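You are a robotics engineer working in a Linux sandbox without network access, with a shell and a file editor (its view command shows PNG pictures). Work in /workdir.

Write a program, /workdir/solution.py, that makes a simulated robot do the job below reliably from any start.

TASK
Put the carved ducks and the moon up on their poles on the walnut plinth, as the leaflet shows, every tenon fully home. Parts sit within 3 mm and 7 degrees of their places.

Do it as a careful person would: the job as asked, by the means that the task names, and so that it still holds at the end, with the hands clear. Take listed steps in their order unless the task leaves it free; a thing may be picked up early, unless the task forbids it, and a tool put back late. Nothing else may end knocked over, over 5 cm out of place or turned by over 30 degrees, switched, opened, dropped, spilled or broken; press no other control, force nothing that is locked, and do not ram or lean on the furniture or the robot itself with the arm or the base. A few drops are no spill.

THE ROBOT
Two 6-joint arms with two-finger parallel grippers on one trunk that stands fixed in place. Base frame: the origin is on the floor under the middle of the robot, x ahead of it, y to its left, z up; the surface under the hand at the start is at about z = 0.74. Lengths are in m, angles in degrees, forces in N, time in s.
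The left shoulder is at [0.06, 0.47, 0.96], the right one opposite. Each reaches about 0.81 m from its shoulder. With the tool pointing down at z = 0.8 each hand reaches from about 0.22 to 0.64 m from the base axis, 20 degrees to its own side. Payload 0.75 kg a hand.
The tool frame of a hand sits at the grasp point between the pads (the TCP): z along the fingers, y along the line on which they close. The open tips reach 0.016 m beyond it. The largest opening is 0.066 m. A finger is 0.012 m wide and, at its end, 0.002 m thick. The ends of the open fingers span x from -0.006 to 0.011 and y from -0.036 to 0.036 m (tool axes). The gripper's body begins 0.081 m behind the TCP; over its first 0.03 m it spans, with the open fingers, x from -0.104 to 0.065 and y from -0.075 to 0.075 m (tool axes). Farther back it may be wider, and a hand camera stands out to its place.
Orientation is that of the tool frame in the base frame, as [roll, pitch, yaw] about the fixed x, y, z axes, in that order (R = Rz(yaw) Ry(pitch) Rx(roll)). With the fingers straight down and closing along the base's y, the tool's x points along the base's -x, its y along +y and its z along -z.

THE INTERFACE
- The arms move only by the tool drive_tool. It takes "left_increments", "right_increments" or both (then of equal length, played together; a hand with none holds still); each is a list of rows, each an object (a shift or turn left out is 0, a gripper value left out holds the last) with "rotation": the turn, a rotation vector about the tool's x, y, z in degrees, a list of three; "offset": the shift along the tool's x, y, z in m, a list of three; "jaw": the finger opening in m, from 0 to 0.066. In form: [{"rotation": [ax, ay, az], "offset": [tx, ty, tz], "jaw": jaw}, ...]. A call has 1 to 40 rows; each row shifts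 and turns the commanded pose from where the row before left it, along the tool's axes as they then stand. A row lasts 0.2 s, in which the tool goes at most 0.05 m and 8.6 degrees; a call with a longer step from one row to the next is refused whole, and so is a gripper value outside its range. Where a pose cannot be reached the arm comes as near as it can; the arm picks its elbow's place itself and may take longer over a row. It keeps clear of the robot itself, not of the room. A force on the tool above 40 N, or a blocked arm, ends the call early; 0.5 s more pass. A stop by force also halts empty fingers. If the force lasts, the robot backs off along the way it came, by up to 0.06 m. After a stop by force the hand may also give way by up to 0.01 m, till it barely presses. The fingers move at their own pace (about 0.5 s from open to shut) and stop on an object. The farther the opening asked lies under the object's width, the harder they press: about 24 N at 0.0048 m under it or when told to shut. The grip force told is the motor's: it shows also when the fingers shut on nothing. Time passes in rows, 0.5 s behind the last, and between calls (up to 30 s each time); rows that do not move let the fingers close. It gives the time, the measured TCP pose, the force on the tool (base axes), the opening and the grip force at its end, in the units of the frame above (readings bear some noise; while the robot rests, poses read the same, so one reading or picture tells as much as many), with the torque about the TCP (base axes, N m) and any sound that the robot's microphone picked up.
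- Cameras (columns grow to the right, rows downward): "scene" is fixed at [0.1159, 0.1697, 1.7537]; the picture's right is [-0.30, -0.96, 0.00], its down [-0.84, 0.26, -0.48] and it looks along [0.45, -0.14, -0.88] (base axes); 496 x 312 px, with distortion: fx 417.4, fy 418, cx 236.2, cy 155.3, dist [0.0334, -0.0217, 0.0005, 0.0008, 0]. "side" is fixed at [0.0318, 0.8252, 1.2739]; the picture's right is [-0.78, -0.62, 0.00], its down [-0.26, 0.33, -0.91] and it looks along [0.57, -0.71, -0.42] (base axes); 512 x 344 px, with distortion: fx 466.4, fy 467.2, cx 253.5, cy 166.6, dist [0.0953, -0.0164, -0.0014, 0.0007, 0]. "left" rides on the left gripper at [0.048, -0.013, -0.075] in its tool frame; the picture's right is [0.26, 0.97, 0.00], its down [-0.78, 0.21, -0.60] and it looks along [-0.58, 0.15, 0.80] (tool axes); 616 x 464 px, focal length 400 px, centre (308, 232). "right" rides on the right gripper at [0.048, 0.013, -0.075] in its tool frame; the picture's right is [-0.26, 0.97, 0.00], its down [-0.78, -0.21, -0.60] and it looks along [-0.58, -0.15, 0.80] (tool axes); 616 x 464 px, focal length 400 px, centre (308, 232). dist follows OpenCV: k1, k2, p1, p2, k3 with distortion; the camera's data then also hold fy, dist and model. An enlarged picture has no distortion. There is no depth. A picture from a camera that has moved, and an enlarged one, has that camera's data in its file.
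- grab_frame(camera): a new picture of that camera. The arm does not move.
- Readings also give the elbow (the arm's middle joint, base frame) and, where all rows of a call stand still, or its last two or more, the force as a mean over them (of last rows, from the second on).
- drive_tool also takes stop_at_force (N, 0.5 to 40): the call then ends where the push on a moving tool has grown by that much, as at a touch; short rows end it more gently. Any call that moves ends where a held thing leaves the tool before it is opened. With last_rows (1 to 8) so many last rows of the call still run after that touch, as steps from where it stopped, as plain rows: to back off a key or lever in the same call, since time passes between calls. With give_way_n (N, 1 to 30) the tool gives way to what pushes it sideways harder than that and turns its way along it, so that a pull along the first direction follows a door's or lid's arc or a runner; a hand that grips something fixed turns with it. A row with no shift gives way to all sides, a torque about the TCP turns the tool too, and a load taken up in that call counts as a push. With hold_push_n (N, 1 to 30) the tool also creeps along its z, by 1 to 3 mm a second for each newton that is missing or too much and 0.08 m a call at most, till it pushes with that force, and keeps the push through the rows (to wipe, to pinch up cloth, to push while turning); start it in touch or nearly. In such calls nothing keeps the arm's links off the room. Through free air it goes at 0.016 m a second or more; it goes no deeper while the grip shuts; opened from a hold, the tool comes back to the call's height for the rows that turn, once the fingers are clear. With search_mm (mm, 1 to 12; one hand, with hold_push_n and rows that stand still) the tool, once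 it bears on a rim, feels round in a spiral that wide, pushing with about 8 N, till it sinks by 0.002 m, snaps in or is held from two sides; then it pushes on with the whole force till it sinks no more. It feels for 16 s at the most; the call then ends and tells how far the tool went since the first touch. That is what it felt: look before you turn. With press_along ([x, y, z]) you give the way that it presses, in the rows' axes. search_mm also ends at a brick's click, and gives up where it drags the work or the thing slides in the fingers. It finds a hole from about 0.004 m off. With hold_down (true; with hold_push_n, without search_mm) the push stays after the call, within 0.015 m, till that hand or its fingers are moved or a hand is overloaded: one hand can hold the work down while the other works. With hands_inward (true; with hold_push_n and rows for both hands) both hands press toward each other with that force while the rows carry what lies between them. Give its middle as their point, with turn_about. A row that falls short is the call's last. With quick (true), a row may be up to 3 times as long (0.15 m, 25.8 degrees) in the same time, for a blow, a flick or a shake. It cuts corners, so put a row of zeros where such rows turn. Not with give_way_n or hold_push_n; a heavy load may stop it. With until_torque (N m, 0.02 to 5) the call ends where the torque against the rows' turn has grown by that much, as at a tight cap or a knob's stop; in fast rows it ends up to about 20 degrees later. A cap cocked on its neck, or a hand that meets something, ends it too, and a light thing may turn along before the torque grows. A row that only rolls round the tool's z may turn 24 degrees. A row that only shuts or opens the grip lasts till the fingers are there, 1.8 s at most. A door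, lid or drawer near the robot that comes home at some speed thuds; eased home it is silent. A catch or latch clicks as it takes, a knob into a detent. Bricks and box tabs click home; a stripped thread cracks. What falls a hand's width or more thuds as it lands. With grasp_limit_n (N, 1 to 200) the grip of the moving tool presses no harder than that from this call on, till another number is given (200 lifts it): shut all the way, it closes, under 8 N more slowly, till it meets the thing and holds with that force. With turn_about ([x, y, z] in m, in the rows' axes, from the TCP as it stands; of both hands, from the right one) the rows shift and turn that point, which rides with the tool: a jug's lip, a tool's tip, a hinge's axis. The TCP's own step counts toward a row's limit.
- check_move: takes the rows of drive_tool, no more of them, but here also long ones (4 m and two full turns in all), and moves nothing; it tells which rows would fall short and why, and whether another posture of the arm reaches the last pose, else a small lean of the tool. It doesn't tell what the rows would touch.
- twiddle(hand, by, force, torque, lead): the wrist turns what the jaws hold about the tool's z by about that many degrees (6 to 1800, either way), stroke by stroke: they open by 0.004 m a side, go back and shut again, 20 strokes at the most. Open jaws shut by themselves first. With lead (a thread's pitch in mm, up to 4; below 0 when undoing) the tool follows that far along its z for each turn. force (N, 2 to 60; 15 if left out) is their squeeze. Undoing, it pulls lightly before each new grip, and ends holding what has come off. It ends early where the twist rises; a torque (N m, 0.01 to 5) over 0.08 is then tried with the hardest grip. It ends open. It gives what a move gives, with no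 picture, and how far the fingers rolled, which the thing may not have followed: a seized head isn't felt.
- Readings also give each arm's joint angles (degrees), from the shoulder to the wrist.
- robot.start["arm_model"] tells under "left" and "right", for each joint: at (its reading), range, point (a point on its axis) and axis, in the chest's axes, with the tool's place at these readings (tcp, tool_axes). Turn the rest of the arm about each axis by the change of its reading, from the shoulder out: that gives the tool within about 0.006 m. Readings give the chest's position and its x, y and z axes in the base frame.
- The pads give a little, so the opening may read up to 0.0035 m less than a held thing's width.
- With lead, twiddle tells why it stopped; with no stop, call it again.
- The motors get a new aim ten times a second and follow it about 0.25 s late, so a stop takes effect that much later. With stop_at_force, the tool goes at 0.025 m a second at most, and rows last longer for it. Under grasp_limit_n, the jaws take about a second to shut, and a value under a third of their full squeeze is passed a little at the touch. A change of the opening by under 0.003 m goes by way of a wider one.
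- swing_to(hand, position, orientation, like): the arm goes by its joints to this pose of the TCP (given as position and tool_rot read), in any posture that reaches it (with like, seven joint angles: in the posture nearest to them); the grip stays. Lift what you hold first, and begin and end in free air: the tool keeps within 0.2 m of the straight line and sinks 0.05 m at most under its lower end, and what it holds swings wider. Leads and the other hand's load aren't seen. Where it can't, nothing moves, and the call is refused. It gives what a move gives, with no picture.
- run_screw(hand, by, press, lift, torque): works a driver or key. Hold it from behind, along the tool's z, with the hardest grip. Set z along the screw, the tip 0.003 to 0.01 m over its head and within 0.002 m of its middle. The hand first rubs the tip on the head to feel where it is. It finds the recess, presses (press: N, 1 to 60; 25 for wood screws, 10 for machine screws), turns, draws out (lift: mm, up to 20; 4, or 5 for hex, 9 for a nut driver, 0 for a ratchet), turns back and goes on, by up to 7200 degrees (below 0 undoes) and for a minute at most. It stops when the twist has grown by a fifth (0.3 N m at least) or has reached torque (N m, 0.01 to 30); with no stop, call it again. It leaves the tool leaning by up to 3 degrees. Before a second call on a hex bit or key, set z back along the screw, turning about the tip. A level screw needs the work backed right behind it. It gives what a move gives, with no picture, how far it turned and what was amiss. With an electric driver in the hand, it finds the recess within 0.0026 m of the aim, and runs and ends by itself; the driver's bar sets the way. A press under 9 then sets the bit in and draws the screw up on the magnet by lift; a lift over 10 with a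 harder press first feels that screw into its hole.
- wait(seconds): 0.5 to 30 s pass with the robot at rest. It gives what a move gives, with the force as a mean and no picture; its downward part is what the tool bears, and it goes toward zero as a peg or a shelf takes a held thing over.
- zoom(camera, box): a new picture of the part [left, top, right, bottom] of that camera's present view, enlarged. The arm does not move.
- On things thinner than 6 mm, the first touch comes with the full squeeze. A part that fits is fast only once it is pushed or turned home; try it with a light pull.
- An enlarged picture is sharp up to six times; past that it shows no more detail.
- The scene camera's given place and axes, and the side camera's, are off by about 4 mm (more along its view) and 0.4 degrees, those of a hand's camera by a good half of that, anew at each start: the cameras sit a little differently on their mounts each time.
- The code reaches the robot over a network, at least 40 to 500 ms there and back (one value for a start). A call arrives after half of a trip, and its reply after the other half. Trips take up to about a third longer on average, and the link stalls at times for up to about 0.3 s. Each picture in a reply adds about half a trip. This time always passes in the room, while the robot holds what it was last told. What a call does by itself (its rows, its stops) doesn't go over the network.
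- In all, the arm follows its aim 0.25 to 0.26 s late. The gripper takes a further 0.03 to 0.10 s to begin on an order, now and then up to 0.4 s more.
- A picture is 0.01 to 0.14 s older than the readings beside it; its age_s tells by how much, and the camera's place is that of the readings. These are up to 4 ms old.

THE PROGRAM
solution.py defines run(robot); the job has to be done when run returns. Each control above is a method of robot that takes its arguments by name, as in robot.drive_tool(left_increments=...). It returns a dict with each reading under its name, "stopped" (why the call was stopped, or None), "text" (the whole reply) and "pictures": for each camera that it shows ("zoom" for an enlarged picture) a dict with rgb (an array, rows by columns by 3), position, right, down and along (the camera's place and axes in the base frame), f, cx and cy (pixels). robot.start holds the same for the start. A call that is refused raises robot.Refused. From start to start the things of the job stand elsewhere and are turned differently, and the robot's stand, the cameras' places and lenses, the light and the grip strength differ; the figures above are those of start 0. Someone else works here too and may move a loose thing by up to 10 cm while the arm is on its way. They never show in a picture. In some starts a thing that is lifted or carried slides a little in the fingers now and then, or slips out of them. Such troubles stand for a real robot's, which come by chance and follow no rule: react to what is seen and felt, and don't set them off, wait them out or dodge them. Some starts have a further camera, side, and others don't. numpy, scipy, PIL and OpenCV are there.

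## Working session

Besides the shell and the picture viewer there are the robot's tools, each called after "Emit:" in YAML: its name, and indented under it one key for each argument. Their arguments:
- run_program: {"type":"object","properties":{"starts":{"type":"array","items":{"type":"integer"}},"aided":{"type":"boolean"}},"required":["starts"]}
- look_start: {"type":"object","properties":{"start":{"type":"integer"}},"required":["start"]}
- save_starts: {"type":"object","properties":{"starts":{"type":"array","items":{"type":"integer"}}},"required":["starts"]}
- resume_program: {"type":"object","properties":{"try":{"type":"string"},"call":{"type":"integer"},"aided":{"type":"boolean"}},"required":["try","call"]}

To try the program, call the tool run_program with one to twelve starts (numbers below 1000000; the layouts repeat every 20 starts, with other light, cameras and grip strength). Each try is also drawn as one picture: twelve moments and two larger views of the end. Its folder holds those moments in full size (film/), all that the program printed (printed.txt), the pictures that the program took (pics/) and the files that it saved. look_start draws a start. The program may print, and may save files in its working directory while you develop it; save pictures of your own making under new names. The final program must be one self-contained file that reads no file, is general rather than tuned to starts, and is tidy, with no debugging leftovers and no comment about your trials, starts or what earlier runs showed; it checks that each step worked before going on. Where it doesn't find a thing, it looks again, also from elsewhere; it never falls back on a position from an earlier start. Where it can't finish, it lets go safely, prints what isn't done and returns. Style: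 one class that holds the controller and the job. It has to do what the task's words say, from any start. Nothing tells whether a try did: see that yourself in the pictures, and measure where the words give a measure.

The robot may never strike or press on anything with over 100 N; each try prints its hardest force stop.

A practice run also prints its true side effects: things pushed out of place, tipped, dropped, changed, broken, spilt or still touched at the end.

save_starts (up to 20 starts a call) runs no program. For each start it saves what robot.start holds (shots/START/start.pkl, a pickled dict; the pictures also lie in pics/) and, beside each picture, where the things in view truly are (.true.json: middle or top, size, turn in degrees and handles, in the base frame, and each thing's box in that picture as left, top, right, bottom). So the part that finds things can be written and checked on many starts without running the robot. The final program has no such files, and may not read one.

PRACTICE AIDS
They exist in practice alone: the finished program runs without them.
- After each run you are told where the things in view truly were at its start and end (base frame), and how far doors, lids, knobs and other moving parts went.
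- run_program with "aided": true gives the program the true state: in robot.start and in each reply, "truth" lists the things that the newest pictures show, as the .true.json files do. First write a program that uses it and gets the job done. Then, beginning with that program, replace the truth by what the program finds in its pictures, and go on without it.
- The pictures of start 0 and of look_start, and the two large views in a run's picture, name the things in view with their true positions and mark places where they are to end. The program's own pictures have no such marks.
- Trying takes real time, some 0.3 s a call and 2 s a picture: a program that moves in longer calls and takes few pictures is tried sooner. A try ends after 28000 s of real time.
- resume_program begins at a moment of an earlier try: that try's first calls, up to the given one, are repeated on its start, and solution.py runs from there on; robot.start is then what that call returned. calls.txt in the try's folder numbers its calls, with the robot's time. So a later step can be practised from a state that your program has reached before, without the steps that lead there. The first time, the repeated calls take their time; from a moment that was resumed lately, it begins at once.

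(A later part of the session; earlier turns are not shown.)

```bash
cd /workdir && ls && wc -l src/*.py
```

```text
__pycache__
b2.py
bundle.py
core.py
dbg.py
dev.py
dry.py
eng.py
fing.py
fing2.py
grip.py
grip6.py
jerr.py
kin.py
lab.py
mk.sh
mont.py
ov.py
params.json
pics
plan1.py
rect.py
rs.py
runs
sand.py
shapes.py
shots
show.py
solution.py
src
start0
t1.py
t2.py
t3.py
t4.py
t5.py
t6.py
t7.py
tmp
views.py
  150 src/a_geometry.py
  193 src/b_shapes.py
   84 src/b_tkinds.py
   97 src/c_vision.py
  321 src/d_filter.py
  125 src/e_motion.py
  103 src/e_plan.py
  125 src/e_route.py
   28 src/f_job.py
  155 src/g_hands.py
 1381 total
```

```bash
cd /workdir && cat src/a_geometry.py src/b_shapes.py src/b_tkinds.py
```

```text
"""Puts the carved ducks and the moon up on their poles on the walnut plinth.

Edge models of all things are fitted to the camera pictures.  One Kalman filter joins these fits
and so follows the things, the cameras, the arms' joint errors and each part's seat in the fingers.
"""
from functools import lru_cache
from itertools import islice, product
from types import SimpleNamespace as Record

import cv2
import numpy as np
from numpy.lib.stride_tricks import sliding_window_view
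from scipy.optimize import linear_sum_assignment
from scipy.spatial import ConvexHull
from scipy.spatial.transform import Rotation

MM = 0.001
DEG = np.pi / 180
UP = np.array([0.0, 0.0, 1.0])
TABLE_HEIGHT = 0.74


# ---------------------------------------------------------------- rigid motions

def turn(vector):
    return cv2.Rodrigues(np.asarray(vector, float))[0]


def turn_of(matrix):
    return Rotation.from_matrix(matrix[:3, :3]).as_rotvec()


def pose(rotation=None, position=(0, 0, 0)):
    matrix = np.eye(4)
    if rotation is not None:
        matrix[:3, :3] = rotation
    matrix[:3, 3] = position
    return matrix


def spot(x=0, y=0, z=0, yaw=0):
    """An upright pose, given in millimetres and degrees."""
    return pose(turn(UP * yaw * DEG), np.array([x, y, z]) * MM)


def inverse(matrix):
    return pose(matrix[:3, :3].T, -matrix[:3, :3].T @ matrix[:3, 3])


def carry(matrix, points):
    return np.asarray(points) @ matrix[:3, :3].T + matrix[:3, 3]


def nudge(twist):
    return pose(turn(twist[3:]), twist[:3])


def twist_of(matrix):
    return np.r_[matrix[:3, 3], turn_of(matrix)]


def shifted(matrix, offset):
    return pose(matrix[:3, :3], matrix[:3, 3] + offset)


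def adjoint(matrix):
    rotation, result = matrix[:3, :3], np.zeros((6, 6))
    result[:3, :3] = result[3:, 3:] = rotation
    result[:3, 3:] = np.cross(matrix[:3, 3], rotation.T).T
    return result


def spread(millimetres, degrees):
    """The covariance of a pose; each argument is one deviation or one for each axis."""
    return np.diag(np.r_[np.ones(3) * millimetres * MM, np.ones(3) * degrees * DEG] ** 2)


def unit(vectors):
    return vectors / (np.linalg.norm(vectors, axis=-1, keepdims=True) + 1e-12)


def line(start, end, step=0.02, swing=5 * DEG):
    """The poses along the straight way from start (left out) to end."""
    shift, rotation = end[:3, 3] - start[:3, 3], turn_of(inverse(start) @ end)
    count = int(np.ceil(max(np.linalg.norm(shift) / step, np.linalg.norm(rotation) / swing, 1e-6)))
    return [pose(start[:3, :3] @ turn(rotation * share), start[:3, 3] + shift * share)
            for share in np.arange(1, count + 1) / count]


def attitude(heading, tilt, lean=0, roll=0):
    """Fingers tilted from straight down toward a heading, with the camera on their underside."""
    return (turn(UP * heading * DEG) @ turn([0, np.pi - tilt * DEG, 0])
            @ turn([lean * DEG, 0, 0]) @ turn(UP * roll * DEG))


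# ---------------------------------------------------------------- the arms

HANDS = {'left': -1, 'right': 1}
OTHER = {'left': 'right', 'right': 'left'}
UPPER_ARM, ELBOW_BEND, FOREARM, HAND_LENGTH = np.hypot(0.3, 0.06), np.arctan2(0.06, 0.3), 0.3, 0.2
JOINT_RANGE = np.array([[-175, 175], [-104, 70], [2, 178], [-175, 175], [-105, 126], [-175, 175]]) * DEG
OPEN = 0.066


def shoulder_of(hand):
    return np.array([0.06, -0.47 * HANDS[hand], 0.96])


def arm_links(hand, joints):
    """The poses of upper arm, forearm and tool, and the joints' axes as twists."""
    side, pitch = HANDS[hand], np.array([0.0, 1.0, 0.0])
    waist = turn(UP * side * joints[0])
    upper = pose(waist @ turn(pitch * (joints[1] + ELBOW_BEND)), shoulder_of(hand))
    fore = pose(waist @ turn(pitch * (joints[1] + joints[2])) @ turn(UP * side * joints[3]),
                carry(upper, UP * UPPER_ARM))
    wrist = carry(fore, UP * FOREARM)
    rotation = fore[:3, :3] @ turn(pitch * joints[4]) @ turn(UP * side * joints[5])
    axes = np.array([UP * side, waist[:, 1], waist[:, 1], fore[:3, 2] * side, fore[:3, 1], rotation[:, 2] * side])
    points = np.array([upper[:3, 3], upper[:3, 3], fore[:3, 3], wrist, wrist, wrist])
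    return Record(upper=upper, fore=fore, tool=pose(rotation, wrist + rotation[:, 2] * HAND_LENGTH),
                  axes=np.c_[np.cross(points, axes), axes].T)


def posture(hand, tool):
    """The joint angles that bring the hand to this pose with the wrist bent the usual way, or None."""
    side, wrist = HANDS[hand], carry(tool, -UP * HAND_LENGTH) - shoulder_of(hand)
    cosine = (wrist @ wrist - UPPER_ARM ** 2 - FOREARM ** 2) / (2 * UPPER_ARM * FOREARM)
    if abs(cosine) >= 1:
        return None
    heading, bend = np.arctan2(wrist[1], wrist[0]), np.arccos(cosine)
    rise = (np.arctan2(np.hypot(wrist[0], wrist[1]), wrist[2])
            - np.arctan2(FOREARM * np.sin(bend), UPPER_ARM + FOREARM * cosine))
    rest = (turn(UP * heading) @ turn([0, rise + bend, 0])).T @ tool[:3, :3]
    joints = np.array([side * heading, rise - ELBOW_BEND, bend + ELBOW_BEND, side * np.arctan2(rest[1, 2], rest[0, 2]),
                       np.arccos(np.clip(rest[2, 2], -1, 1)), side * np.arctan2(rest[2, 1], -rest[2, 0])])
    return joints if np.all((joints > JOINT_RANGE[:, 0]) & (joints < JOINT_RANGE[:, 1])) else None


def ease_of(joints):
    """About in degrees, how far an arm is from being stretched out, from its stops and from a straight wrist."""
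    stops = np.minimum(joints - JOINT_RANGE[:, 0], JOINT_RANGE[:, 1] - joints) / DEG
    return min(*(stops - [8, 2, 8, 8, 8, 8]) * [1, 2, 1, 1, 1, 1], (joints[2] - ELBOW_BEND) / DEG - 14,
               joints[4] / DEG - 14)


def camera_pose(picture):
    left, _, right = np.linalg.svd(np.c_[picture['right'], picture['down'], picture['along']])
    return pose(left @ right, picture['position'])


# ---------------------------------------------------------------- shapes (drawn in millimetres)

def shape(solids, outlines=(), step=3.0):
    """Convex solids and lines on level faces, cut into short edges that know their two faces."""
    solids = [np.asarray(points, float) * MM for points in solids]
    planes, edges = [], []
    for owner, points in enumerate(solids):
        hull = ConvexHull(points)
        faces = hull.equations
        planes.append(faces[np.unique(np.round(faces * [1, 1, 1, 100], 3), axis=0, return_index=True)[1]])
        edges += [(*points[np.delete(hull.simplices[i], k)], faces[i, :3], faces[j, :3], owner)
                  for i, near in enumerate(hull.neighbors) for k, j in enumerate(near)
                  if j > i and faces[i, :3] @ faces[j, :3] < 0.9999]
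    for points, facing in outlines:
        edges += [(a * MM, b * MM, UP * facing, UP * facing, -1) for a, b in zip(points, np.roll(points, 1, 0))]
    start, end, first, second, owners = map(np.array, zip(*edges))
    counts = np.maximum(np.round(np.linalg.norm(end - start, axis=1) / (step * MM)), 1).astype(int)
    index = np.repeat(np.arange(len(edges)), counts)
    span = ((end - start) / counts[:, None])[index]
    middle = start[index] + span * np.concatenate([np.arange(count) + 0.5 for count in counts])[:, None]
    first, second, owners = first[index], second[index], owners[index]
    keep = np.ones(len(index), bool)
    for face, other in ((first, second), (second, first)):
        probe = middle + unit(face * (face * other).sum(1)[:, None] - other) * 0.6 * MM + face * 0.1 * MM
        for owner, faces in enumerate(planes):
            keep &= (depth_to(faces, probe) > 0) | (owners == owner) | (owners < 0)
    corners = np.vstack(solids)
    *centres, centre = [(points.min(0) + points.max(0)) / 2 for points in solids + [corners]]
    return Record(middle=middle[keep], span=span[keep], first=first[keep], second=second[keep],
                  drawn=owners[keep] < 0, planes=planes, corners=corners, points=np.r_[middle[keep], corners],
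                  centre=centre, radius=np.linalg.norm(corners - centre, axis=1).max(), centres=np.array(centres),
                  radii=np.array([np.linalg.norm(p - c, axis=1).max() for p, c in zip(solids, centres)]))


def depth_to(planes, points):
    """How far points lie outside a convex solid, at the least; negative inside."""
    return (points @ planes[:, :3].T + planes[:, 3]).max(1)


def hidden_by(form, eye, points, margin):
    """Which points the shape hides from the eye; all in the shape's frame."""
    rays = eye - points
    lengths = np.linalg.norm(rays, axis=1)
    rays = rays / lengths[:, None]
    offsets = form.centres[:, None] - points
    along = np.clip((offsets * rays).sum(2), 0, lengths)
    near = np.linalg.norm(offsets - along[..., None] * rays, axis=2) < form.radii[:, None] + margin
    hidden = np.zeros(len(points), bool)
    for planes, chosen in zip(form.planes, near):
        if chosen.any():
            rate = rays[chosen] @ planes[:, :3].T + 1e-12
            reach = (margin - points[chosen] @ planes[:, :3].T - planes[:, 3]) / rate
            enter = np.maximum(np.where(rate < 0, reach, -9).max(1), 0)
            leave = np.minimum(np.where(rate > 0, reach, 9).min(1), lengths[chosen])
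            hidden[chosen] |= leave - enter > 0.8 * MM
    return hidden


def gap_between(ones, others, most=0.03):
    """The free room between two lists of shapes with their poses, counted up to the given length."""
    middles = [np.array([carry(where, form.centre) for form, where in side]) for side in (ones, others)]
    apart = (np.linalg.norm(middles[0][:, None] - middles[1], axis=2) - [form.radius for form, _ in others]).T
    for k, i in zip(*np.nonzero(apart - [form.radius for form, _ in ones] < most)):
        into = inverse(others[k][1]) @ ones[i][1]
        for a, b, into in ((ones[i][0], others[k][0], into), (others[k][0], ones[i][0], inverse(into))):
            centres = carry(into, a.centres)
            near = [planes for planes in b.planes if (depth_to(planes, centres) - a.radii).min() < most]
            if not near:
                break
            points = carry(into, a.points)
            most = min(most, *(depth_to(planes, points).min() for planes in near))
    return most


def prism(outline, *heights):
    return np.array([[x, y, z] for z in heights for x, y in outline], float)


def oblong(half_x, half_y, x=0, y=0):
    return np.array([[-half_x, -half_y], [half_x, -half_y], [half_x, half_y], [-half_x, half_y]]) + [x, y]


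def box(xs, ys, zs):
    return np.array(list(product(xs, ys, zs)), float)


def tenon(half, root, tip, x=0):
    shank = tip - 2 * np.sign(tip - root)
    return np.r_[prism(oblong(half, half, x), root, shank), prism(oblong(half - 1.5, half - 1.5, x), tip)]


PLINTH_TOP, RACK_TOP, RAIL_TOP, MAT_TOP = 37, 25, 23, 9
POLE_TENON, HEAD_TENON = 14, 12
HOLES = {'back left': (-115, 35), 'back middle': (0, 35), 'back right': (115, 35),
         'front left': (-72, -29), 'front right': (72, -29)}
POLE_LENGTHS = {'shortest pole': 45, 'short pole': 70, 'middle pole': 95, 'long pole': 120, 'longest pole': 145}
RACK_SLOTS = {'shortest pole': (65, -50), 'middle pole': (0, -50), 'short pole': (-65, -50),
              'long pole': (-65, 50), 'longest pole': (0, 50), 'moon': (65, 50)}
BOARD_ROWS = (-96, -32, 32, 96)
BODY_MORTISE = 8.0
NECK_SEAT = (28.8, 0, 28.1)


def plinth_shape():
    rim = np.array([[-133.8, 64.2], [129.4, 64.2], [147.4, 55.1], [152.2, 8.8], [139.1, -32.6], [99.9, -56.0],
                    [0.6, -63.8], [-93.6, -58.1], [-138.0, -35.8], [-152.0, 1.7], [-149.1, 53.7]])
    inward = unit(np.roll(rim, -1, 0) - rim)[:, ::-1] * [1, -1]
    mitre = inward + np.roll(inward, 1, 0)
    top = rim + 1.4 * mitre / (mitre * inward).sum(1)[:, None]
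    return shape([np.r_[prism(rim, 0, PLINTH_TOP - 0.8), prism(top, PLINTH_TOP)]],
                 [(prism(oblong(5.15, 5.15, *hole), PLINTH_TOP), 1) for hole in HOLES.values()], step=7)


def rack_shape():
    return shape([prism(oblong(95, 80), 0, 8)] + [prism(oblong(85, 16, 0, y), 8, RACK_TOP) for y in (-50, 50)],
                 [(prism(oblong(92, 77), MAT_TOP), 1)], step=7)


def board_shape():
    return shape([prism(oblong(100, 127.5), 0, 8), prism(oblong(16, 115, 50), 8, RAIL_TOP)],
                 [(prism(oblong(97, 124.5), MAT_TOP), 1)], step=7)


def clutter_shapes():
    """The room that is left to other things: beside the board, beside the rack and behind the plinth."""
    return {'board': shape([np.r_[box((112, 320), (-100, 150), (0, 25)), box((160, 280), (0, 130), [145])]], step=15),
            'rack': shape([box((-330, -135), (-160, 100), (0, 55))], step=15),
            'plinth': shape([np.r_[box((-380, 120), (160, 350), [0]), box((-380, 120), (260, 350), [280])]], step=25)}


def pole_shape(length):
    section = [(sx * x, sy * y) for sx, sy in product((-1, 1), repeat=2) for x, y in ((8, 5.5), (5.5, 8))]
    return shape([prism(section, 0, length), tenon(5, 0, -POLE_TENON), tenon(5, length, length + POLE_TENON)])


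def moon_shape():
    radius, half, centre = 25.75, 8.8, 23.25
    foot = np.arccos(centre / radius)
    return shape([[(r * np.sin(angle), side * y, centre - r * np.cos(angle) if 0 < k < 26 else 0)
                   for k, angle in enumerate(np.linspace(foot, 2 * np.pi - foot, 27))
                   for side in (-1, 1) for r, y in ((radius - 2.3, half), (radius, half - 1.45))]],
                 [(prism(oblong(5.15, 5.15), 0), -1)])


def body_shape():
    """The breast points along x; the origin is the middle of the underside."""
    ribs = [(45.7, 12.7, 23.0, 5.0), (38.7, 7.2, 28.3, 11.2), (30.8, 3.0, 29.5, 14.1), (18.7, 0, 29.4, 15.6),
            (1.4, 0, 28.3, 15.5), (-11.3, 0.6, 27.0, 14.0), (-23.8, 8.4, 26.4, 10.9), (-36.0, 21.4, 31.5, 6.0),
            (-45.3, 33.6, 37.0, 2.0)]
    section = [(0.37, 1), (0.8, 0.9), (1, 0.39), (1, -0.52), (0.78, -0.99), (0.4, -1)]
    rings = [[(x, side * y * half, (low + high + z * (high - low)) / 2) for y, z in section for side in (-1, 1)]
             for x, low, high, half in ribs]
    return shape([np.vstack(rings[:-2]), np.vstack(rings[-3:-1]), np.vstack(rings[-2:])],
                 [(prism(oblong(4.15, 4.15, NECK_SEAT[0]), NECK_SEAT[2]), 1),
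                  (prism(oblong(5.15, 5.15, BODY_MORTISE), 0), -1)])


def head_shape():
    """The beak points along x; the origin is the root of the tenon."""
    def ring(fullness):
        angles = np.arange(8) * np.pi / 4
        return zip(*(np.sign(v) * np.abs(v) ** fullness for v in np.round([np.cos(angles), np.sin(angles)], 9)))

    neck = [[(x + 6.8 * c, 6.8 * s, z) for c, s in ring(0.94)] for x, z in ((0, 0), (-2.9, 14.5), (-3.2, 34))]
    skull = [(-12.3, 38.8, 3.0, 3.6), (-6.9, 38.7, 7.4, 8.8), (3.0, 39.8, 7.6, 9.8), (11.9, 40.2, 4.9, 6.4)]
    beak = [(12.0, 39.5, 5.4, 3.1), (23.1, 41.6, 3.7, 2.0), (32.9, 44.7, 2.4, 1.4)]
    lofts = [[(x, s * half, z + c * height) for x, z, half, height in ribs for c, s in ring(0.77)]
             for ribs in (skull, beak)]
    return shape([neck[0] + neck[1], neck[1] + neck[2], *lofts, tenon(4, 0, -HEAD_TENON)])


@lru_cache(maxsize=None)
def finger_shape(opening):
    wedge = [(-1.2, 0.1, 16), (8.55, 0.1, 16), (-1.2, 2, 16), (8.55, 2, 16),
             (-22, 5.75, -45), (25.5, 5.75, -45), (-18, 28, -45), (21.3, 28, -45)]
    return shape([(np.array(wedge) + [0, opening / 2, 0]) * [1, side, 1] for side in (-1, 1)])


@lru_cache(maxsize=None)
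def knuckle_shape(opening):
    profile = [(-24, -45), (-24, -68), (22, -68), (31, -56), (31, -47), (24, -41)]
    return shape([[(x, side * (opening / 2 + y), z) for x, z in profile for y in (5.5, 30)] for side in (-1, 1)],
                 step=8)


def wrist_shape(hand):
    barrel = [(42 * np.cos(angle), 42 * np.sin(angle)) for angle in np.arange(8) * np.pi / 4]
    return shape([np.r_[box((-16, 22), (-75, 75), [-66]), box((-24, 33), (-75, 75), [-92])],
                  box((-35, 30), (-20, 20), (-130, -82)), box((-110, -30), (-21, 21), (-135, -92)),
                  box((40, 69), np.array([-11, 11]) + 13 * HANDS[hand], (-92, -68)), prism(barrel, -125, -225)],
                 step=10)


# ---------------------------------------------------------------- the kinds of parts, and how to hold them

TILTS = range(-180, 180, 15)
PAD = np.array([0.0035, 0, 0.009])
SPARE = 0.012
BACK_OFF = 0.035
LIFT = 0.032
BOARD_AT_HAND = 0.465


def grip(point, rotation, width, cost, depth=6):
    """The tool's pose in a part's frame, with the middle of the pads on a point of the part."""
    return Record(pose=pose(rotation, (np.array(point) - rotation @ [3.5, 0, depth]) * MM), width=width * MM,
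                  point=point, cost=cost, fits=None)


def backed(tool, distance=BACK_OFF):
    return shifted(tool, -tool[:3, 2] * distance)


def cheapest(ways):
    return sorted((way for way in ways if way.cost < np.inf), key=lambda way: way.cost)


def about_x(degrees):
    return turn([degrees * DEG, 0, 0])


def pole_kind(length):
    grips = [grip((0, 0, z), attitude(heading, tilt), *((19, 0.6) if heading % 90 else (16, 0)))
             for z, heading, tilt in product(np.linspace(10, length - 10, length // 18 + 1), range(0, 360, 45), TILTS)]
    twins = [spot(yaw=yaw) @ flip for yaw in range(0, 360, 90)
             for flip in (pose(), pose(about_x(180), UP * length * MM))]
    return Record(form=pole_shape(length), grips=grips, twins=twins, joint=POLE_TENON * MM)


def moon_kind():
    grips = [grip((0, 0, 23), attitude(heading, tilt), 17.6, 0.03 * depth, depth)
             for heading, tilt, depth in product((0, 180), TILTS, (8, 16))]
    return Record(form=moon_shape(), grips=grips, twins=[pose(), spot(yaw=180)], joint=POLE_TENON * MM)


def body_kind():
    grips = [grip((x, 0, z), about_x(90) @ attitude(heading, tilt), 28, 0.8, 10)
             for (x, z), heading, tilt in product(((-10, 13.7), (26, 15.4)), (0, 180), TILTS)]
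    grips += [grip((x, 0, 14), attitude(heading, tilt), 31, abs(x - 10) / 25, 8)
              for x, heading, tilt in product((3, 10, 17), (0, 180), TILTS)]
    return Record(form=body_shape(), grips=grips, twins=[pose()], joint=POLE_TENON * MM)


def head_kind():
    grips = [grip((x, 0, z), attitude(heading, tilt), 13, 0, 8)
             for (x, z), heading, tilt in product(((-2.4, 12), (-3, 18), (-3, 24)), np.arange(22.5, 360, 45), TILTS)]
    grips += [grip((-1, 0, 39.5), about_x(lean) @ attitude(heading, tilt), 15, 0.5, 9)
              for lean, heading, tilt in product((-13, 0, 13), (0, 180), TILTS)]
    return Record(form=head_shape(), grips=grips, twins=[pose()], joint=HEAD_TENON * MM)


def board_kind():
    grips = [grip((50, end * 107, 19), attitude(heading, tilt), 32, 0, 10)
             for end, heading, tilt in product((-1, 1), (90, 270), TILTS)]
    return Record(form=board_shape(), grips=grips)


def on_plinth(hole):
    return 'plinth', spot(*HOLES[hole], PLINTH_TOP)


def on_pole(pole, yaw, mortise=BODY_MORTISE):
    return pole, spot(z=POLE_LENGTHS[pole], yaw=yaw) @ spot(-mortise)


WOODS = ('black', 'walnut', 'cherry', 'pale')
LEAFLET = [
    {'middle pole': on_plinth('back right'), 'longest pole': on_plinth('back middle'),
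     'long pole': on_plinth('back left')},
    {'pale body': on_pole('middle pole', 180), 'moon': on_pole('longest pole', 0, 0),
     'walnut body': on_pole('long pole', 0)},
    {'short pole': on_plinth('front right'), 'shortest pole': on_plinth('front left')},
    {'black body': on_pole('short pole', 180), 'cherry body': on_pole('shortest pole', 0)},
    {f'{wood} head': (f'{wood} body', spot(*NECK_SEAT)) for wood in reversed(WOODS)}]
SEATS = {name: seat for step in LEAFLET for name, seat in step.items()}
```

```bash
cd /workdir && cat src/c_vision.py src/d_filter.py
```

```text
# ---------------------------------------------------------------- edges in pictures

def view_of(camera, picture):
    """A picture as brightness and two colour contrasts, all logarithmic so that shade matters little."""
    light = np.log(cv2.GaussianBlur(picture['rgb'].astype(np.float32), (0, 0), 0.7) + 12)
    mix = np.array([[1 / 3, 1.5, 0.75], [1 / 3, -1.5, 0.75], [1 / 3, 0, -1.5]], np.float32)
    return Record(camera=camera, tones=light @ mix, f=picture['f'], centre=np.array([picture['cx'], picture['cy']]),
                  size=np.array(picture['rgb'].shape[1::-1]), maps={})


def project(view, points):
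    return view.f * points[..., :2] / np.maximum(points[..., 2:], 0.01) + view.centre


def outline_of(form, relative, view):
    """The edges of a shape that would show in a view, given its pose in the camera's frame."""
    toward = unit(inverse(relative)[:3, 3] - form.middle)
    one, two = (form.first * toward).sum(1), (form.second * toward).sum(1)
    rim = one * two < 0
    sharp = form.drawn | ((form.first * form.second).sum(1) < np.cos(35 * DEG))
    points = carry(relative, form.middle)
    pixels = project(view, points)
    chosen = np.nonzero((rim | (sharp & (np.minimum(one, two) > 0.1))) & (points[:, 2] > 0.03)
                        & np.all((pixels > 4) & (pixels < view.size - 5), axis=1))[0]
    local, points, pixels, drawn = form.middle[chosen], points[chosen], pixels[chosen], form.drawn[chosen]
    outward = unit(form.first + form.second)[chosen]
    span = (project(view, carry(relative, local + 0.01 * form.span[chosen])) - pixels) * 100
    normal = unit(span)[:, ::-1] * [1, -1]
    normal *= np.where(((project(view, carry(relative, local + outward * 1e-4)) - pixels) * normal).sum(1) < 0,
                       -1, 1)[:, None]
    length = np.linalg.norm(span, axis=1)
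    return Record(local=local, pixels=pixels, span=span, normal=normal, points=points, rim=rim[chosen],
                  scale=view.f / points[:, 2], lifted=local + outward * np.where(drawn, 2, 0.15)[:, None] * MM,
                  weight=np.minimum(length / 10, 1) * np.where(rim[chosen] | drawn, 1, 0.4))


def some_of(edges, chosen):
    return Record(**{key: value[chosen] for key, value in vars(edges).items()})


def pixel_rates(edges, relative, directions):
    """How fast the edges move along picture directions with a twist of their shape."""
    slope = (directions * edges.points[:, :2]).sum(1) / edges.points[:, 2]
    rate = (np.c_[directions, -slope] * edges.scale[:, None]) @ relative[:3, :3]
    return np.c_[rate, np.cross(edges.local, rate)]


def steps_near(view, edges, reach):
    """The offsets and strengths of the four clearest steps of tone across each edge."""
    offsets = np.arange(-reach - 1.5, reach + 1.51, 0.5)
    across = edges.pixels[:, None] + edges.normal[:, None] * offsets[:, None]
    profile = 0
    for share in (-0.4, -0.2, 0, 0.2, 0.4):
        where = (across + share * edges.span[:, None]).astype(np.float32)
        profile = profile + cv2.remap(view.tones, where, None, cv2.INTER_LINEAR, borderMode=cv2.BORDER_REPLICATE) / 5
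    step = np.linalg.norm(profile[:, 4:] - profile[:, :-4], axis=2)
    before, here, after = step[:, :-2], step[:, 1:-1], step[:, 2:]
    peak = np.where((here >= before) & (here > after), here, 0)
    exact = offsets[3:-3] + np.clip((before - after) / np.minimum(before - 2 * here + after, -1e-6), -1, 1) / 4
    best = np.argsort(-peak, axis=1)[:, :4]
    strength = np.take_along_axis(peak, best, 1)
    strength = np.clip((strength - 0.03) / 0.15, 0, 1) * np.sqrt(strength / (strength[:, :1] + 1e-9))
    return np.take_along_axis(exact, best, 1), strength


def edge_maps(view, shrink):
    """For eight directions, how much better than chance an edge fits at each place of the shrunk picture."""
    if shrink not in view.maps:
        tones = cv2.resize(view.tones, None, fx=1 / shrink, fy=1 / shrink, interpolation=cv2.INTER_AREA)
        across, down = cv2.Sobel(tones, -1, 1, 0) / 4, cv2.Sobel(tones, -1, 0, 1) / 4
        size = np.sqrt((across ** 2 + down ** 2).sum(2)) + 1e-6
        maps = []
        for angle in np.arange(8) * np.pi / 8:
            part = np.linalg.norm(across * np.cos(angle) + down * np.sin(angle), axis=2)
            fit = (np.minimum(part / 0.25, 1) * (part / size) ** 8).astype(np.float32)
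            maps.append(cv2.GaussianBlur(cv2.dilate(fit, np.ones((3, 3))), (0, 0), 1.0))
        view.maps[shrink] = np.array(maps) - 0.8 * cv2.GaussianBlur(np.mean(maps, 0), (0, 0), 4)
    return view.maps[shrink]


def shift_scores(view, shrink, pixels, normals, weights, reach):
    """The mean fit of edges for each shift of up to reach cells."""
    key = (shrink, reach)
    if key not in view.maps:
        padded = np.pad(edge_maps(view, shrink), ((0, 0), (reach, reach), (reach, reach)))
        view.maps[key] = sliding_window_view(padded, (2 * reach + 1,) * 2, axis=(1, 2))
    windows = view.maps[key]
    columns, rows = np.clip(np.round((pixels + 0.5) / shrink - 0.5), 0, np.array(windows.shape[2:0:-1]) - 1).T
    direction = np.round(np.arctan2(normals[:, 1], normals[:, 0]) * 8 / np.pi).astype(int) % 8
    return np.tensordot((weights / weights.sum()).astype(np.float32),
                        windows[direction, rows.astype(int), columns.astype(int)], 1)


class Setback(Exception):
    """A step did not work."""


JOINT_PLAY = np.array([0.3, 0.4, 0.5, 0.7, 0.7, 0.7]) * DEG
FRICTION = np.array([0.3, 0.7, 0.35, 0.2, 0.15, 0.05]) * DEG
SAG = np.array([0, -0.3, -0.15, 0, 0, 0]) * DEG
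SEEN, SURE = 0.45, 0.62


class DuckJob:
    """The controller and the job."""

    def __init__(self, robot):
        self.robot = robot
        self.reply = robot.start
        self.frames = {}
        self.state, self.cov = np.zeros(0), np.zeros((0, 0))
        self.chance = np.random.default_rng(0)
        self.lenses = {camera: view_of(camera, picture) for camera, picture in robot.start['pictures'].items()}
        self.fixed = [camera for camera in self.lenses if camera not in HANDS]
        self.wrists = {hand: wrist_shape(hand) for hand in HANDS}
        self.link = shape([box((-38, 38), (-42, 42), (-30, 320))], step=20)
        self.slab = shape([box((-400, 900), (-900, 900), (-50, 0))], step=300)
        self.trunk = shape([box((-150, 130), (-280, 280), (700, 1700)), box((-50, 130), (-560, 560), (700, 980))], step=200)
        self.fences, self.views, self.board_place = [], [], None
        self.kinds = {name: pole_kind(length) for name, length in POLE_LENGTHS.items()}
        self.kinds |= {'moon': moon_kind(), 'board': board_kind()}
        for piece, kind in (('body', body_kind()), ('head', head_kind())):
            self.kinds |= {f'{wood} {piece}': kind for wood in WOODS}
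        self.angles = {hand: self.joints(hand) for hand in HANDS}
        self.aim = {hand: self.angles[hand] + SAG for hand in HANDS}
        self.add('table', None, pose(None, UP * TABLE_HEIGHT), spread([0, 0, 2], 0))
        for camera, picture in robot.start['pictures'].items():
            if camera in HANDS:
                self.add(f'{camera} offsets', None, pose(), np.eye(6) * (2.3 * DEG) ** 2)
                self.add(f'{camera} play', None, pose(), np.diag(JOINT_PLAY ** 2))
                self.add(camera, None, pose(), spread(0, 0))
                self.add(f'{camera} camera', camera, inverse(self.reading(camera)) @ camera_pose(picture),
                         spread([1.4, 1.4, 3], 0.25))
            else:
                self.add(f'{camera} camera', None, camera_pose(picture), spread([3, 3, 6], 0.35))

    # ------------------------------------------------------------ the filter: a tree of uncertain frames

    def add(self, name, parent, base, cov, form=None):
        size = len(self.state)
        self.frames[name] = Record(parent=parent, base=base, form=form, at=slice(size, size + 6))
        self.state, self.cov = np.r_[self.state, np.zeros(6)], np.pad(self.cov, (0, 6))
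        self.cov[size:, size:] = cov

    def reset(self, name, parent, base, cov):
        """Forgets what was known about where a thing is."""
        frame = self.frames[name]
        frame.parent, frame.base = parent, base
        self.state[frame.at], self.cov[frame.at], self.cov[:, frame.at] = 0, 0, 0
        self.cov[frame.at, frame.at] = cov

    def loosen(self, name, millimetres, degrees):
        at = self.frames[name].at
        self.cov[at, at] += spread(millimetres, degrees)

    def attach(self, name, parent):
        """From now on the thing goes with this parent."""
        frame, change = self.frames[name], np.eye(len(self.state))
        change[frame.at] = self.rates_between(name, parent, self.state)
        frame.base, frame.parent = inverse(self.place(parent)) @ self.place(name), parent
        self.state[frame.at], self.cov = 0, change @ self.cov @ change.T

    def reading(self, hand):
        rotation = Rotation.from_euler('xyz', self.reply[f'{hand}_tool_rot'], degrees=True)
        return pose(rotation.as_matrix(), self.reply[f'{hand}_position'])

    def joints(self, hand):
        """The joint readings, made finer by the reading of the tool's pose."""
        rough = np.delete(self.reply[f'{hand}_joint angles'], 2) * DEG
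        links = arm_links(hand, rough)
        rates = adjoint(inverse(links.tool)) @ links.axes
        trust = np.r_[[1 / (0.05 * MM)] * 3, [1 / (0.03 * DEG)] * 3]
        miss = twist_of(inverse(links.tool) @ self.reading(hand))
        return rough + np.linalg.lstsq(np.r_[rates * trust[:, None], np.eye(6) / (0.05 * DEG)],
                                       np.r_[miss * trust, np.zeros(6)], rcond=None)[0]

    def joint_error(self, hand, state):
        return state[self.frames[f'{hand} offsets'].at] + state[self.frames[f'{hand} play'].at]

    def arm(self, hand, state):
        return arm_links(hand, self.angles[hand] + self.joint_error(hand, state))

    def place(self, name, state=None):
        """The pose of a frame in the base frame."""
        if name is None:
            return pose()
        state, frame = self.state if state is None else state, self.frames[name]
        below = self.arm(name, state).tool if name in HANDS else self.place(frame.parent, state)
        return below @ frame.base @ nudge(state[frame.at])

    def rates(self, name, state):
        """The twist of a frame, in the base frame, for each change of the state."""
        if name is None:
            return np.zeros((6, len(state)))
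        rates = self.rates(self.frames[name].parent, state)
        if name in HANDS:
            rates[:, self.frames[f'{name} offsets'].at] = self.arm(name, state).axes
            rates[:, self.frames[f'{name} play'].at] = self.arm(name, state).axes
        rates[:, self.frames[name].at] = adjoint(self.place(name, state))
        return rates

    def rates_between(self, name, other, state):
        return adjoint(inverse(self.place(name, state))) @ (self.rates(name, state) - self.rates(other, state))

    def doubt(self, name, other):
        """The covariance of a frame's pose against another, along its own axes."""
        rates = self.rates_between(name, other, self.state)
        return rates @ self.cov @ rates.T

    def take_in(self, reply):
        """Keeps the readings; the farther an arm has gone, the less is known of its play."""
        self.reply = reply
        for hand in HANDS:
            before, self.angles[hand] = self.angles[hand], self.joints(hand)
            gone = np.abs(self.angles[hand] - before)
            kept = np.exp(-(gone.sum() / (150 * DEG) + 0.1 * np.minimum(gone / DEG, 1)))
            at = self.frames[f'{hand} play'].at
            self.state[at] *= kept
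            self.cov[at] *= kept[:, None]
            self.cov[:, at] *= kept
            self.cov[at, at] += np.diag((1 - kept ** 2) * JOINT_PLAY ** 2)
        return reply

    def things(self):
        return [name for name, frame in self.frames.items() if frame.form]

    def holder(self, name):
        """The hand that carries a thing, or None."""
        return name if name is None or name in HANDS else self.holder(self.frames[name].parent)

    def opening(self, hand):
        return self.reply[f'{hand}_grip_width']

    # ------------------------------------------------------------ seeing

    def screens(self, camera, state):
        """All that may hide an edge from a camera, as shape, pose and margin."""
        found = [(self.frames[name].form, self.place(name, state), 0) for name in self.things()]
        for hand in HANDS:
            links, width = self.arm(hand, state), round(self.opening(hand) / MM * 2) / 2
            found += [(finger_shape(width), links.tool, (0.5 if hand == camera else 1.5) * MM),
                      (knuckle_shape(width), links.tool, 1.5 * MM)]
            if hand != camera:
                found += [(self.wrists[hand], links.tool, 6 * MM), (self.link, links.fore, 0),
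                          (self.link, links.upper, 0)]
        return found

    def edges_of(self, view, names, state, least=3):
        """The visible edges of some things; a hand's name stands for its fingertips."""
        camera = self.place(f'{view.camera} camera', state)
        found, places = {}, {name: self.place(name, state) for name in names}
        for name in names:
            form = finger_shape(round(self.opening(name) / MM, 1)) if name in HANDS else self.frames[name].form
            edges = outline_of(form, inverse(camera) @ places[name], view)
            found[name] = some_of(edges, edges.rim & (edges.local[:, 2] > -0.025)) if name in HANDS else edges
        points = np.vstack([carry(places[name], found[name].lifted) for name in names])
        shown = np.ones(len(points), bool)
        for form, where, margin in [] if view.camera in names else self.screens(view.camera, state):
            back = inverse(where)
            shown[shown] = ~hidden_by(form, carry(back, camera[:3, 3]), carry(back, points[shown]), margin)
        parts = np.split(shown, np.cumsum([len(found[name].weight) for name in names]))
        found = {name: some_of(found[name], part) for name, part in zip(names, parts)}
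        return {name: edges for name, edges in found.items() if edges.weight.sum() > least}

    def guesses(self, view, names, count=3):
        """States, within what the filter allows, at which the things' edges meet the picture's best."""
        camera, found = f'{view.camera} camera', self.edges_of(view, names, self.state)
        if not found:
            return []
        anchor = max(found, key=lambda name: found[name].weight.sum())
        relative = inverse(self.place(camera)) @ self.place(anchor)
        edges = Record(**{key: np.concatenate([vars(part)[key] for part in found.values()])
                          for key in vars(found[anchor])})
        edges = some_of(edges, np.argsort(-edges.weight * self.chance.uniform(0.3, 1, len(edges.weight)))[:220])
        edges.local = carry(inverse(relative), edges.points)
        rates = self.rates_between(anchor, camera, self.state)
        cov = rates @ self.cov @ rates.T + spread(0.02, 0.02)
        moves = np.stack([pixel_rates(edges, relative, np.tile(way, (len(edges.weight), 1))) for way in np.eye(2)], 1)
        shift = moves.mean(0)
        shift_cov = shift @ cov @ shift.T
        widest = 3.5 * np.sqrt(np.linalg.eigvalsh(shift_cov)[-1])
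        gain = cov @ shift.T @ np.linalg.inv(shift_cov)
        rest = cov - gain @ shift @ cov
        warp = np.sqrt(max(np.einsum('nai,ij,naj->', moves, rest, moves) / len(moves), 0))
        if widest < 3 and warp < 1:
            return [self.state]
        shrink = int(np.clip(max(widest / 30, warp / 4) + 0.5, 1, 4))
        reach = int(min(widest / shrink + 2, 50))
        cells = np.moveaxis(np.mgrid[-reach:reach + 1, -reach:reach + 1][::-1], 0, 2) * shrink
        penalty = 0.004 * np.einsum('yxi,ij,yxj->yx', cells, np.linalg.inv(shift_cov + np.eye(2)), cells)
        draws = self.chance.multivariate_normal(np.zeros(6), rest, int(np.clip(8 * (warp / shrink) ** 2, 1, 150)),
                                                check_valid='ignore')
        draws[0] = 0
        ranked = []
        for twist in draws:
            pixels = project(view, carry(relative @ nudge(twist), edges.local))
            scores = shift_scores(view, shrink, pixels, edges.normal, edges.weight, reach) - penalty
            for _ in range(2):
                row, column = np.unravel_index(scores.argmax(), scores.shape)
                ranked.append((scores[row, column], twist + gain @ cells[row, column], pixels + cells[row, column]))
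                scores[max(row - 4, 0):row + 5, max(column - 4, 0):column + 5] = -1
        ranked.sort(key=lambda entry: -entry[0])
        picked = []
        for score, twist, pixels in ranked:
            if len(picked) < count and score > 0.75 * ranked[0][0] and all(
                    np.abs(pixels - other).mean() > 2 * shrink for _, other in picked):
                picked.append((twist, pixels))
        return [self.state + self.cov @ rates.T @ np.linalg.solve(cov, twist) for twist, _ in picked]

    def refine(self, view, names, state, widths=(4, 2, 1, 0.6)):
        """The filter's update by one picture, found by drawing the edges ever closer to its steps."""
        camera, size = f'{view.camera} camera', len(state)
        information, fit, pulled = np.zeros((size, size)), {}, np.zeros(size)
        for width in widths:
            terms, start = {}, state
            for name, edges in self.edges_of(view, names, state).items():
                relative = inverse(self.place(camera, state)) @ self.place(name, state)
                sigma = np.hypot(width, 0.15 * MM * np.median(edges.scale))
                terms[name] = (edges, sigma, np.c_[pixel_rates(edges, relative, edges.normal), edges.rim],
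                               self.rates_between(name, camera, state), *steps_near(view, edges, int(3 * sigma + 3)))
            swell = dict.fromkeys(terms, 0.0)
            for _ in range(4):
                information, pull, fit = np.zeros((size, size)), np.zeros(size), {}
                for name, (edges, sigma, slopes, rates, offsets, strengths) in terms.items():
                    miss = offsets - (slopes @ np.r_[rates @ (state - start), swell[name]])[:, None]
                    likely = strengths * np.exp(-0.5 * (miss / sigma) ** 2)
                    total = likely.sum(1)
                    matched = edges.weight * total / (total + 0.1)
                    fit[name] = Record(seen=edges.weight.sum(), share=matched.sum() / edges.weight.sum())
                    weighted = slopes.T * matched / (2 * sigma ** 2)
                    normal, right = weighted @ slopes, weighted @ ((likely * offsets).sum(1) / (total + 1e-12))
                    normal[6, 6] += 1 / (0.2 ** 2 + (0.06 * MM * np.median(edges.scale)) ** 2)
                    reduced = normal[:6, :6] - np.outer(normal[6, :6], normal[6, :6]) / normal[6, 6]
                    soften = np.linalg.inv(np.eye(6) + reduced @ spread(0.08, 0.08))
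                    swell[name] = (right[6] - normal[6, :6] @ rates @ (state - start)) / normal[6, 6]
                    information += rates.T @ soften @ reduced @ rates
                    pull += rates.T @ soften @ (right[:6] - normal[6, :6] * right[6] / normal[6, 6])
                pulled = np.linalg.solve(np.eye(size) + information @ self.cov,
                                         pull + information @ (start - self.state))
                state = self.state + self.cov @ pulled
        seen = sum(part.seen for part in fit.values())
        share = sum(part.seen * part.share for part in fit.values()) / max(seen, 1)
        return Record(state=state, information=information, fit=fit, share=share,
                      score=(share - 0.3) * seen - 0.25 * pulled @ self.cov @ pulled)

    def measure(self, view, names):
        """Updates the filter with things that move together; tells how well each one in view fits."""
        tries = [self.refine(view, names, state) for state in self.guesses(view, names)]
        if not tries:
            return {}
        best = max(tries, key=lambda result: result.score)
        good = [name for name, part in best.fit.items() if part.share > SEEN]
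        if good and best.score > 0:
            final = self.refine(view, good, best.state, (0.6,))
            cov = np.linalg.solve(np.eye(len(self.state)) + self.cov @ final.information, self.cov)
            self.state, self.cov = final.state, (cov + cov.T) / 2
        return {name: part.share * (best.score > 0) for name, part in best.fit.items()}

    def study(self, view):
        """Measures all that a picture shows: first what stands, then what the hands carry."""
        shares = {}
        for holder in (None, *HANDS):
            names = [name for name in self.things() if self.holder(name) == holder]
            shares.update(self.measure(view, names) if names else {})
        return shares

    def picture(self, camera, around=None, radius=0.1):
        """A new view, enlarged as far as a ball around a point allows."""
        lens = self.lenses[camera]
        corner, size = np.zeros(2), lens.size
        if around is not None:
            point = carry(inverse(self.place(f'{camera} camera')), around)
            size = lens.size * np.clip(2 * radius * lens.f / max(point[2], 0.03) / lens.size[1], 1 / 6, 1)
            corner = np.clip(project(lens, point) - size / 2, 0, lens.size - size)
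        reply = self.robot.zoom(camera=camera, box=[int(value) for value in np.r_[corner, corner + size]])
        return view_of(camera, reply['pictures']['zoom'])

    def sweep(self, view, name, places, stride):
        """Of the given level poses, each shifted by up to half a stride, those that fit the view, best first."""
        camera, form, ranked = self.place(f'{view.camera} camera'), self.frames[name].form, []
        for where in places:
            relative = inverse(camera) @ where
            edges = outline_of(form, relative, view)
            edges = some_of(edges, ~hidden_by(form, inverse(relative)[:3, 3], edges.lifted, 0))
            if edges.weight.sum() < 3:
                continue
            edges = some_of(edges, slice(None, None, len(edges.weight) // 130 + 1))
            middle = edges.points.mean(0)
            half = 0.55 * stride * view.f / middle[2]
            shrink = int(np.clip(half / 20 + 0.5, 1, 4))
            reach = int(half / shrink / 4 + 1) * 4
            scores = shift_scores(view, shrink, edges.pixels, edges.normal, edges.weight, reach)
            cell = np.array(np.unravel_index(scores.argmax(), scores.shape)[::-1]) - reach
            ray = camera[:3, :3] @ (middle / middle[2] + np.r_[cell * shrink / view.f, 0])
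            old = carry(camera, middle)
            new = camera[:3, 3] + ray * (old[2] - camera[2, 3]) / ray[2]
            ranked.append((scores.max() * min(len(edges.weight) / 60, 1), shifted(where, new - old)))
        taken = [carry(self.place(other), self.frames[other].form.centre) for other in self.things()
                 if other != name and self.frames[other].parent == 'table']
        for _, where in sorted(ranked, key=lambda entry: -entry[0]):
            middle = carry(where, form.centre)
            if all(np.linalg.norm(middle - other) > 0.4 * form.radius for other in taken):
                taken.append(middle)
                yield where

    def locate(self, view, name, places, stride):
        """Searches a view for a thing that stands upright, and has a closer look at each likely place."""
        frame, table = self.frames[name], inverse(self.place('table'))
        before = (frame.parent, frame.base, self.state.copy(), self.cov.copy())
        size = np.ptp(frame.form.corners, axis=0)
        for where in islice(self.sweep(view, name, places, stride), 8):
            self.reset(name, 'table', table @ where, spread([8, 8, 0.5], [0.1, 0.1, 4]))
            closer = self.picture(view.camera, carry(where, UP * size[2] / 2), size.max() / 2 + 0.02)
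            if self.measure(closer, [name]).get(name, 0) > SEEN + 0.1:
                return True
            frame.parent, frame.base, self.state, self.cov = *before[:2], before[2].copy(), before[3].copy()
        return False
```

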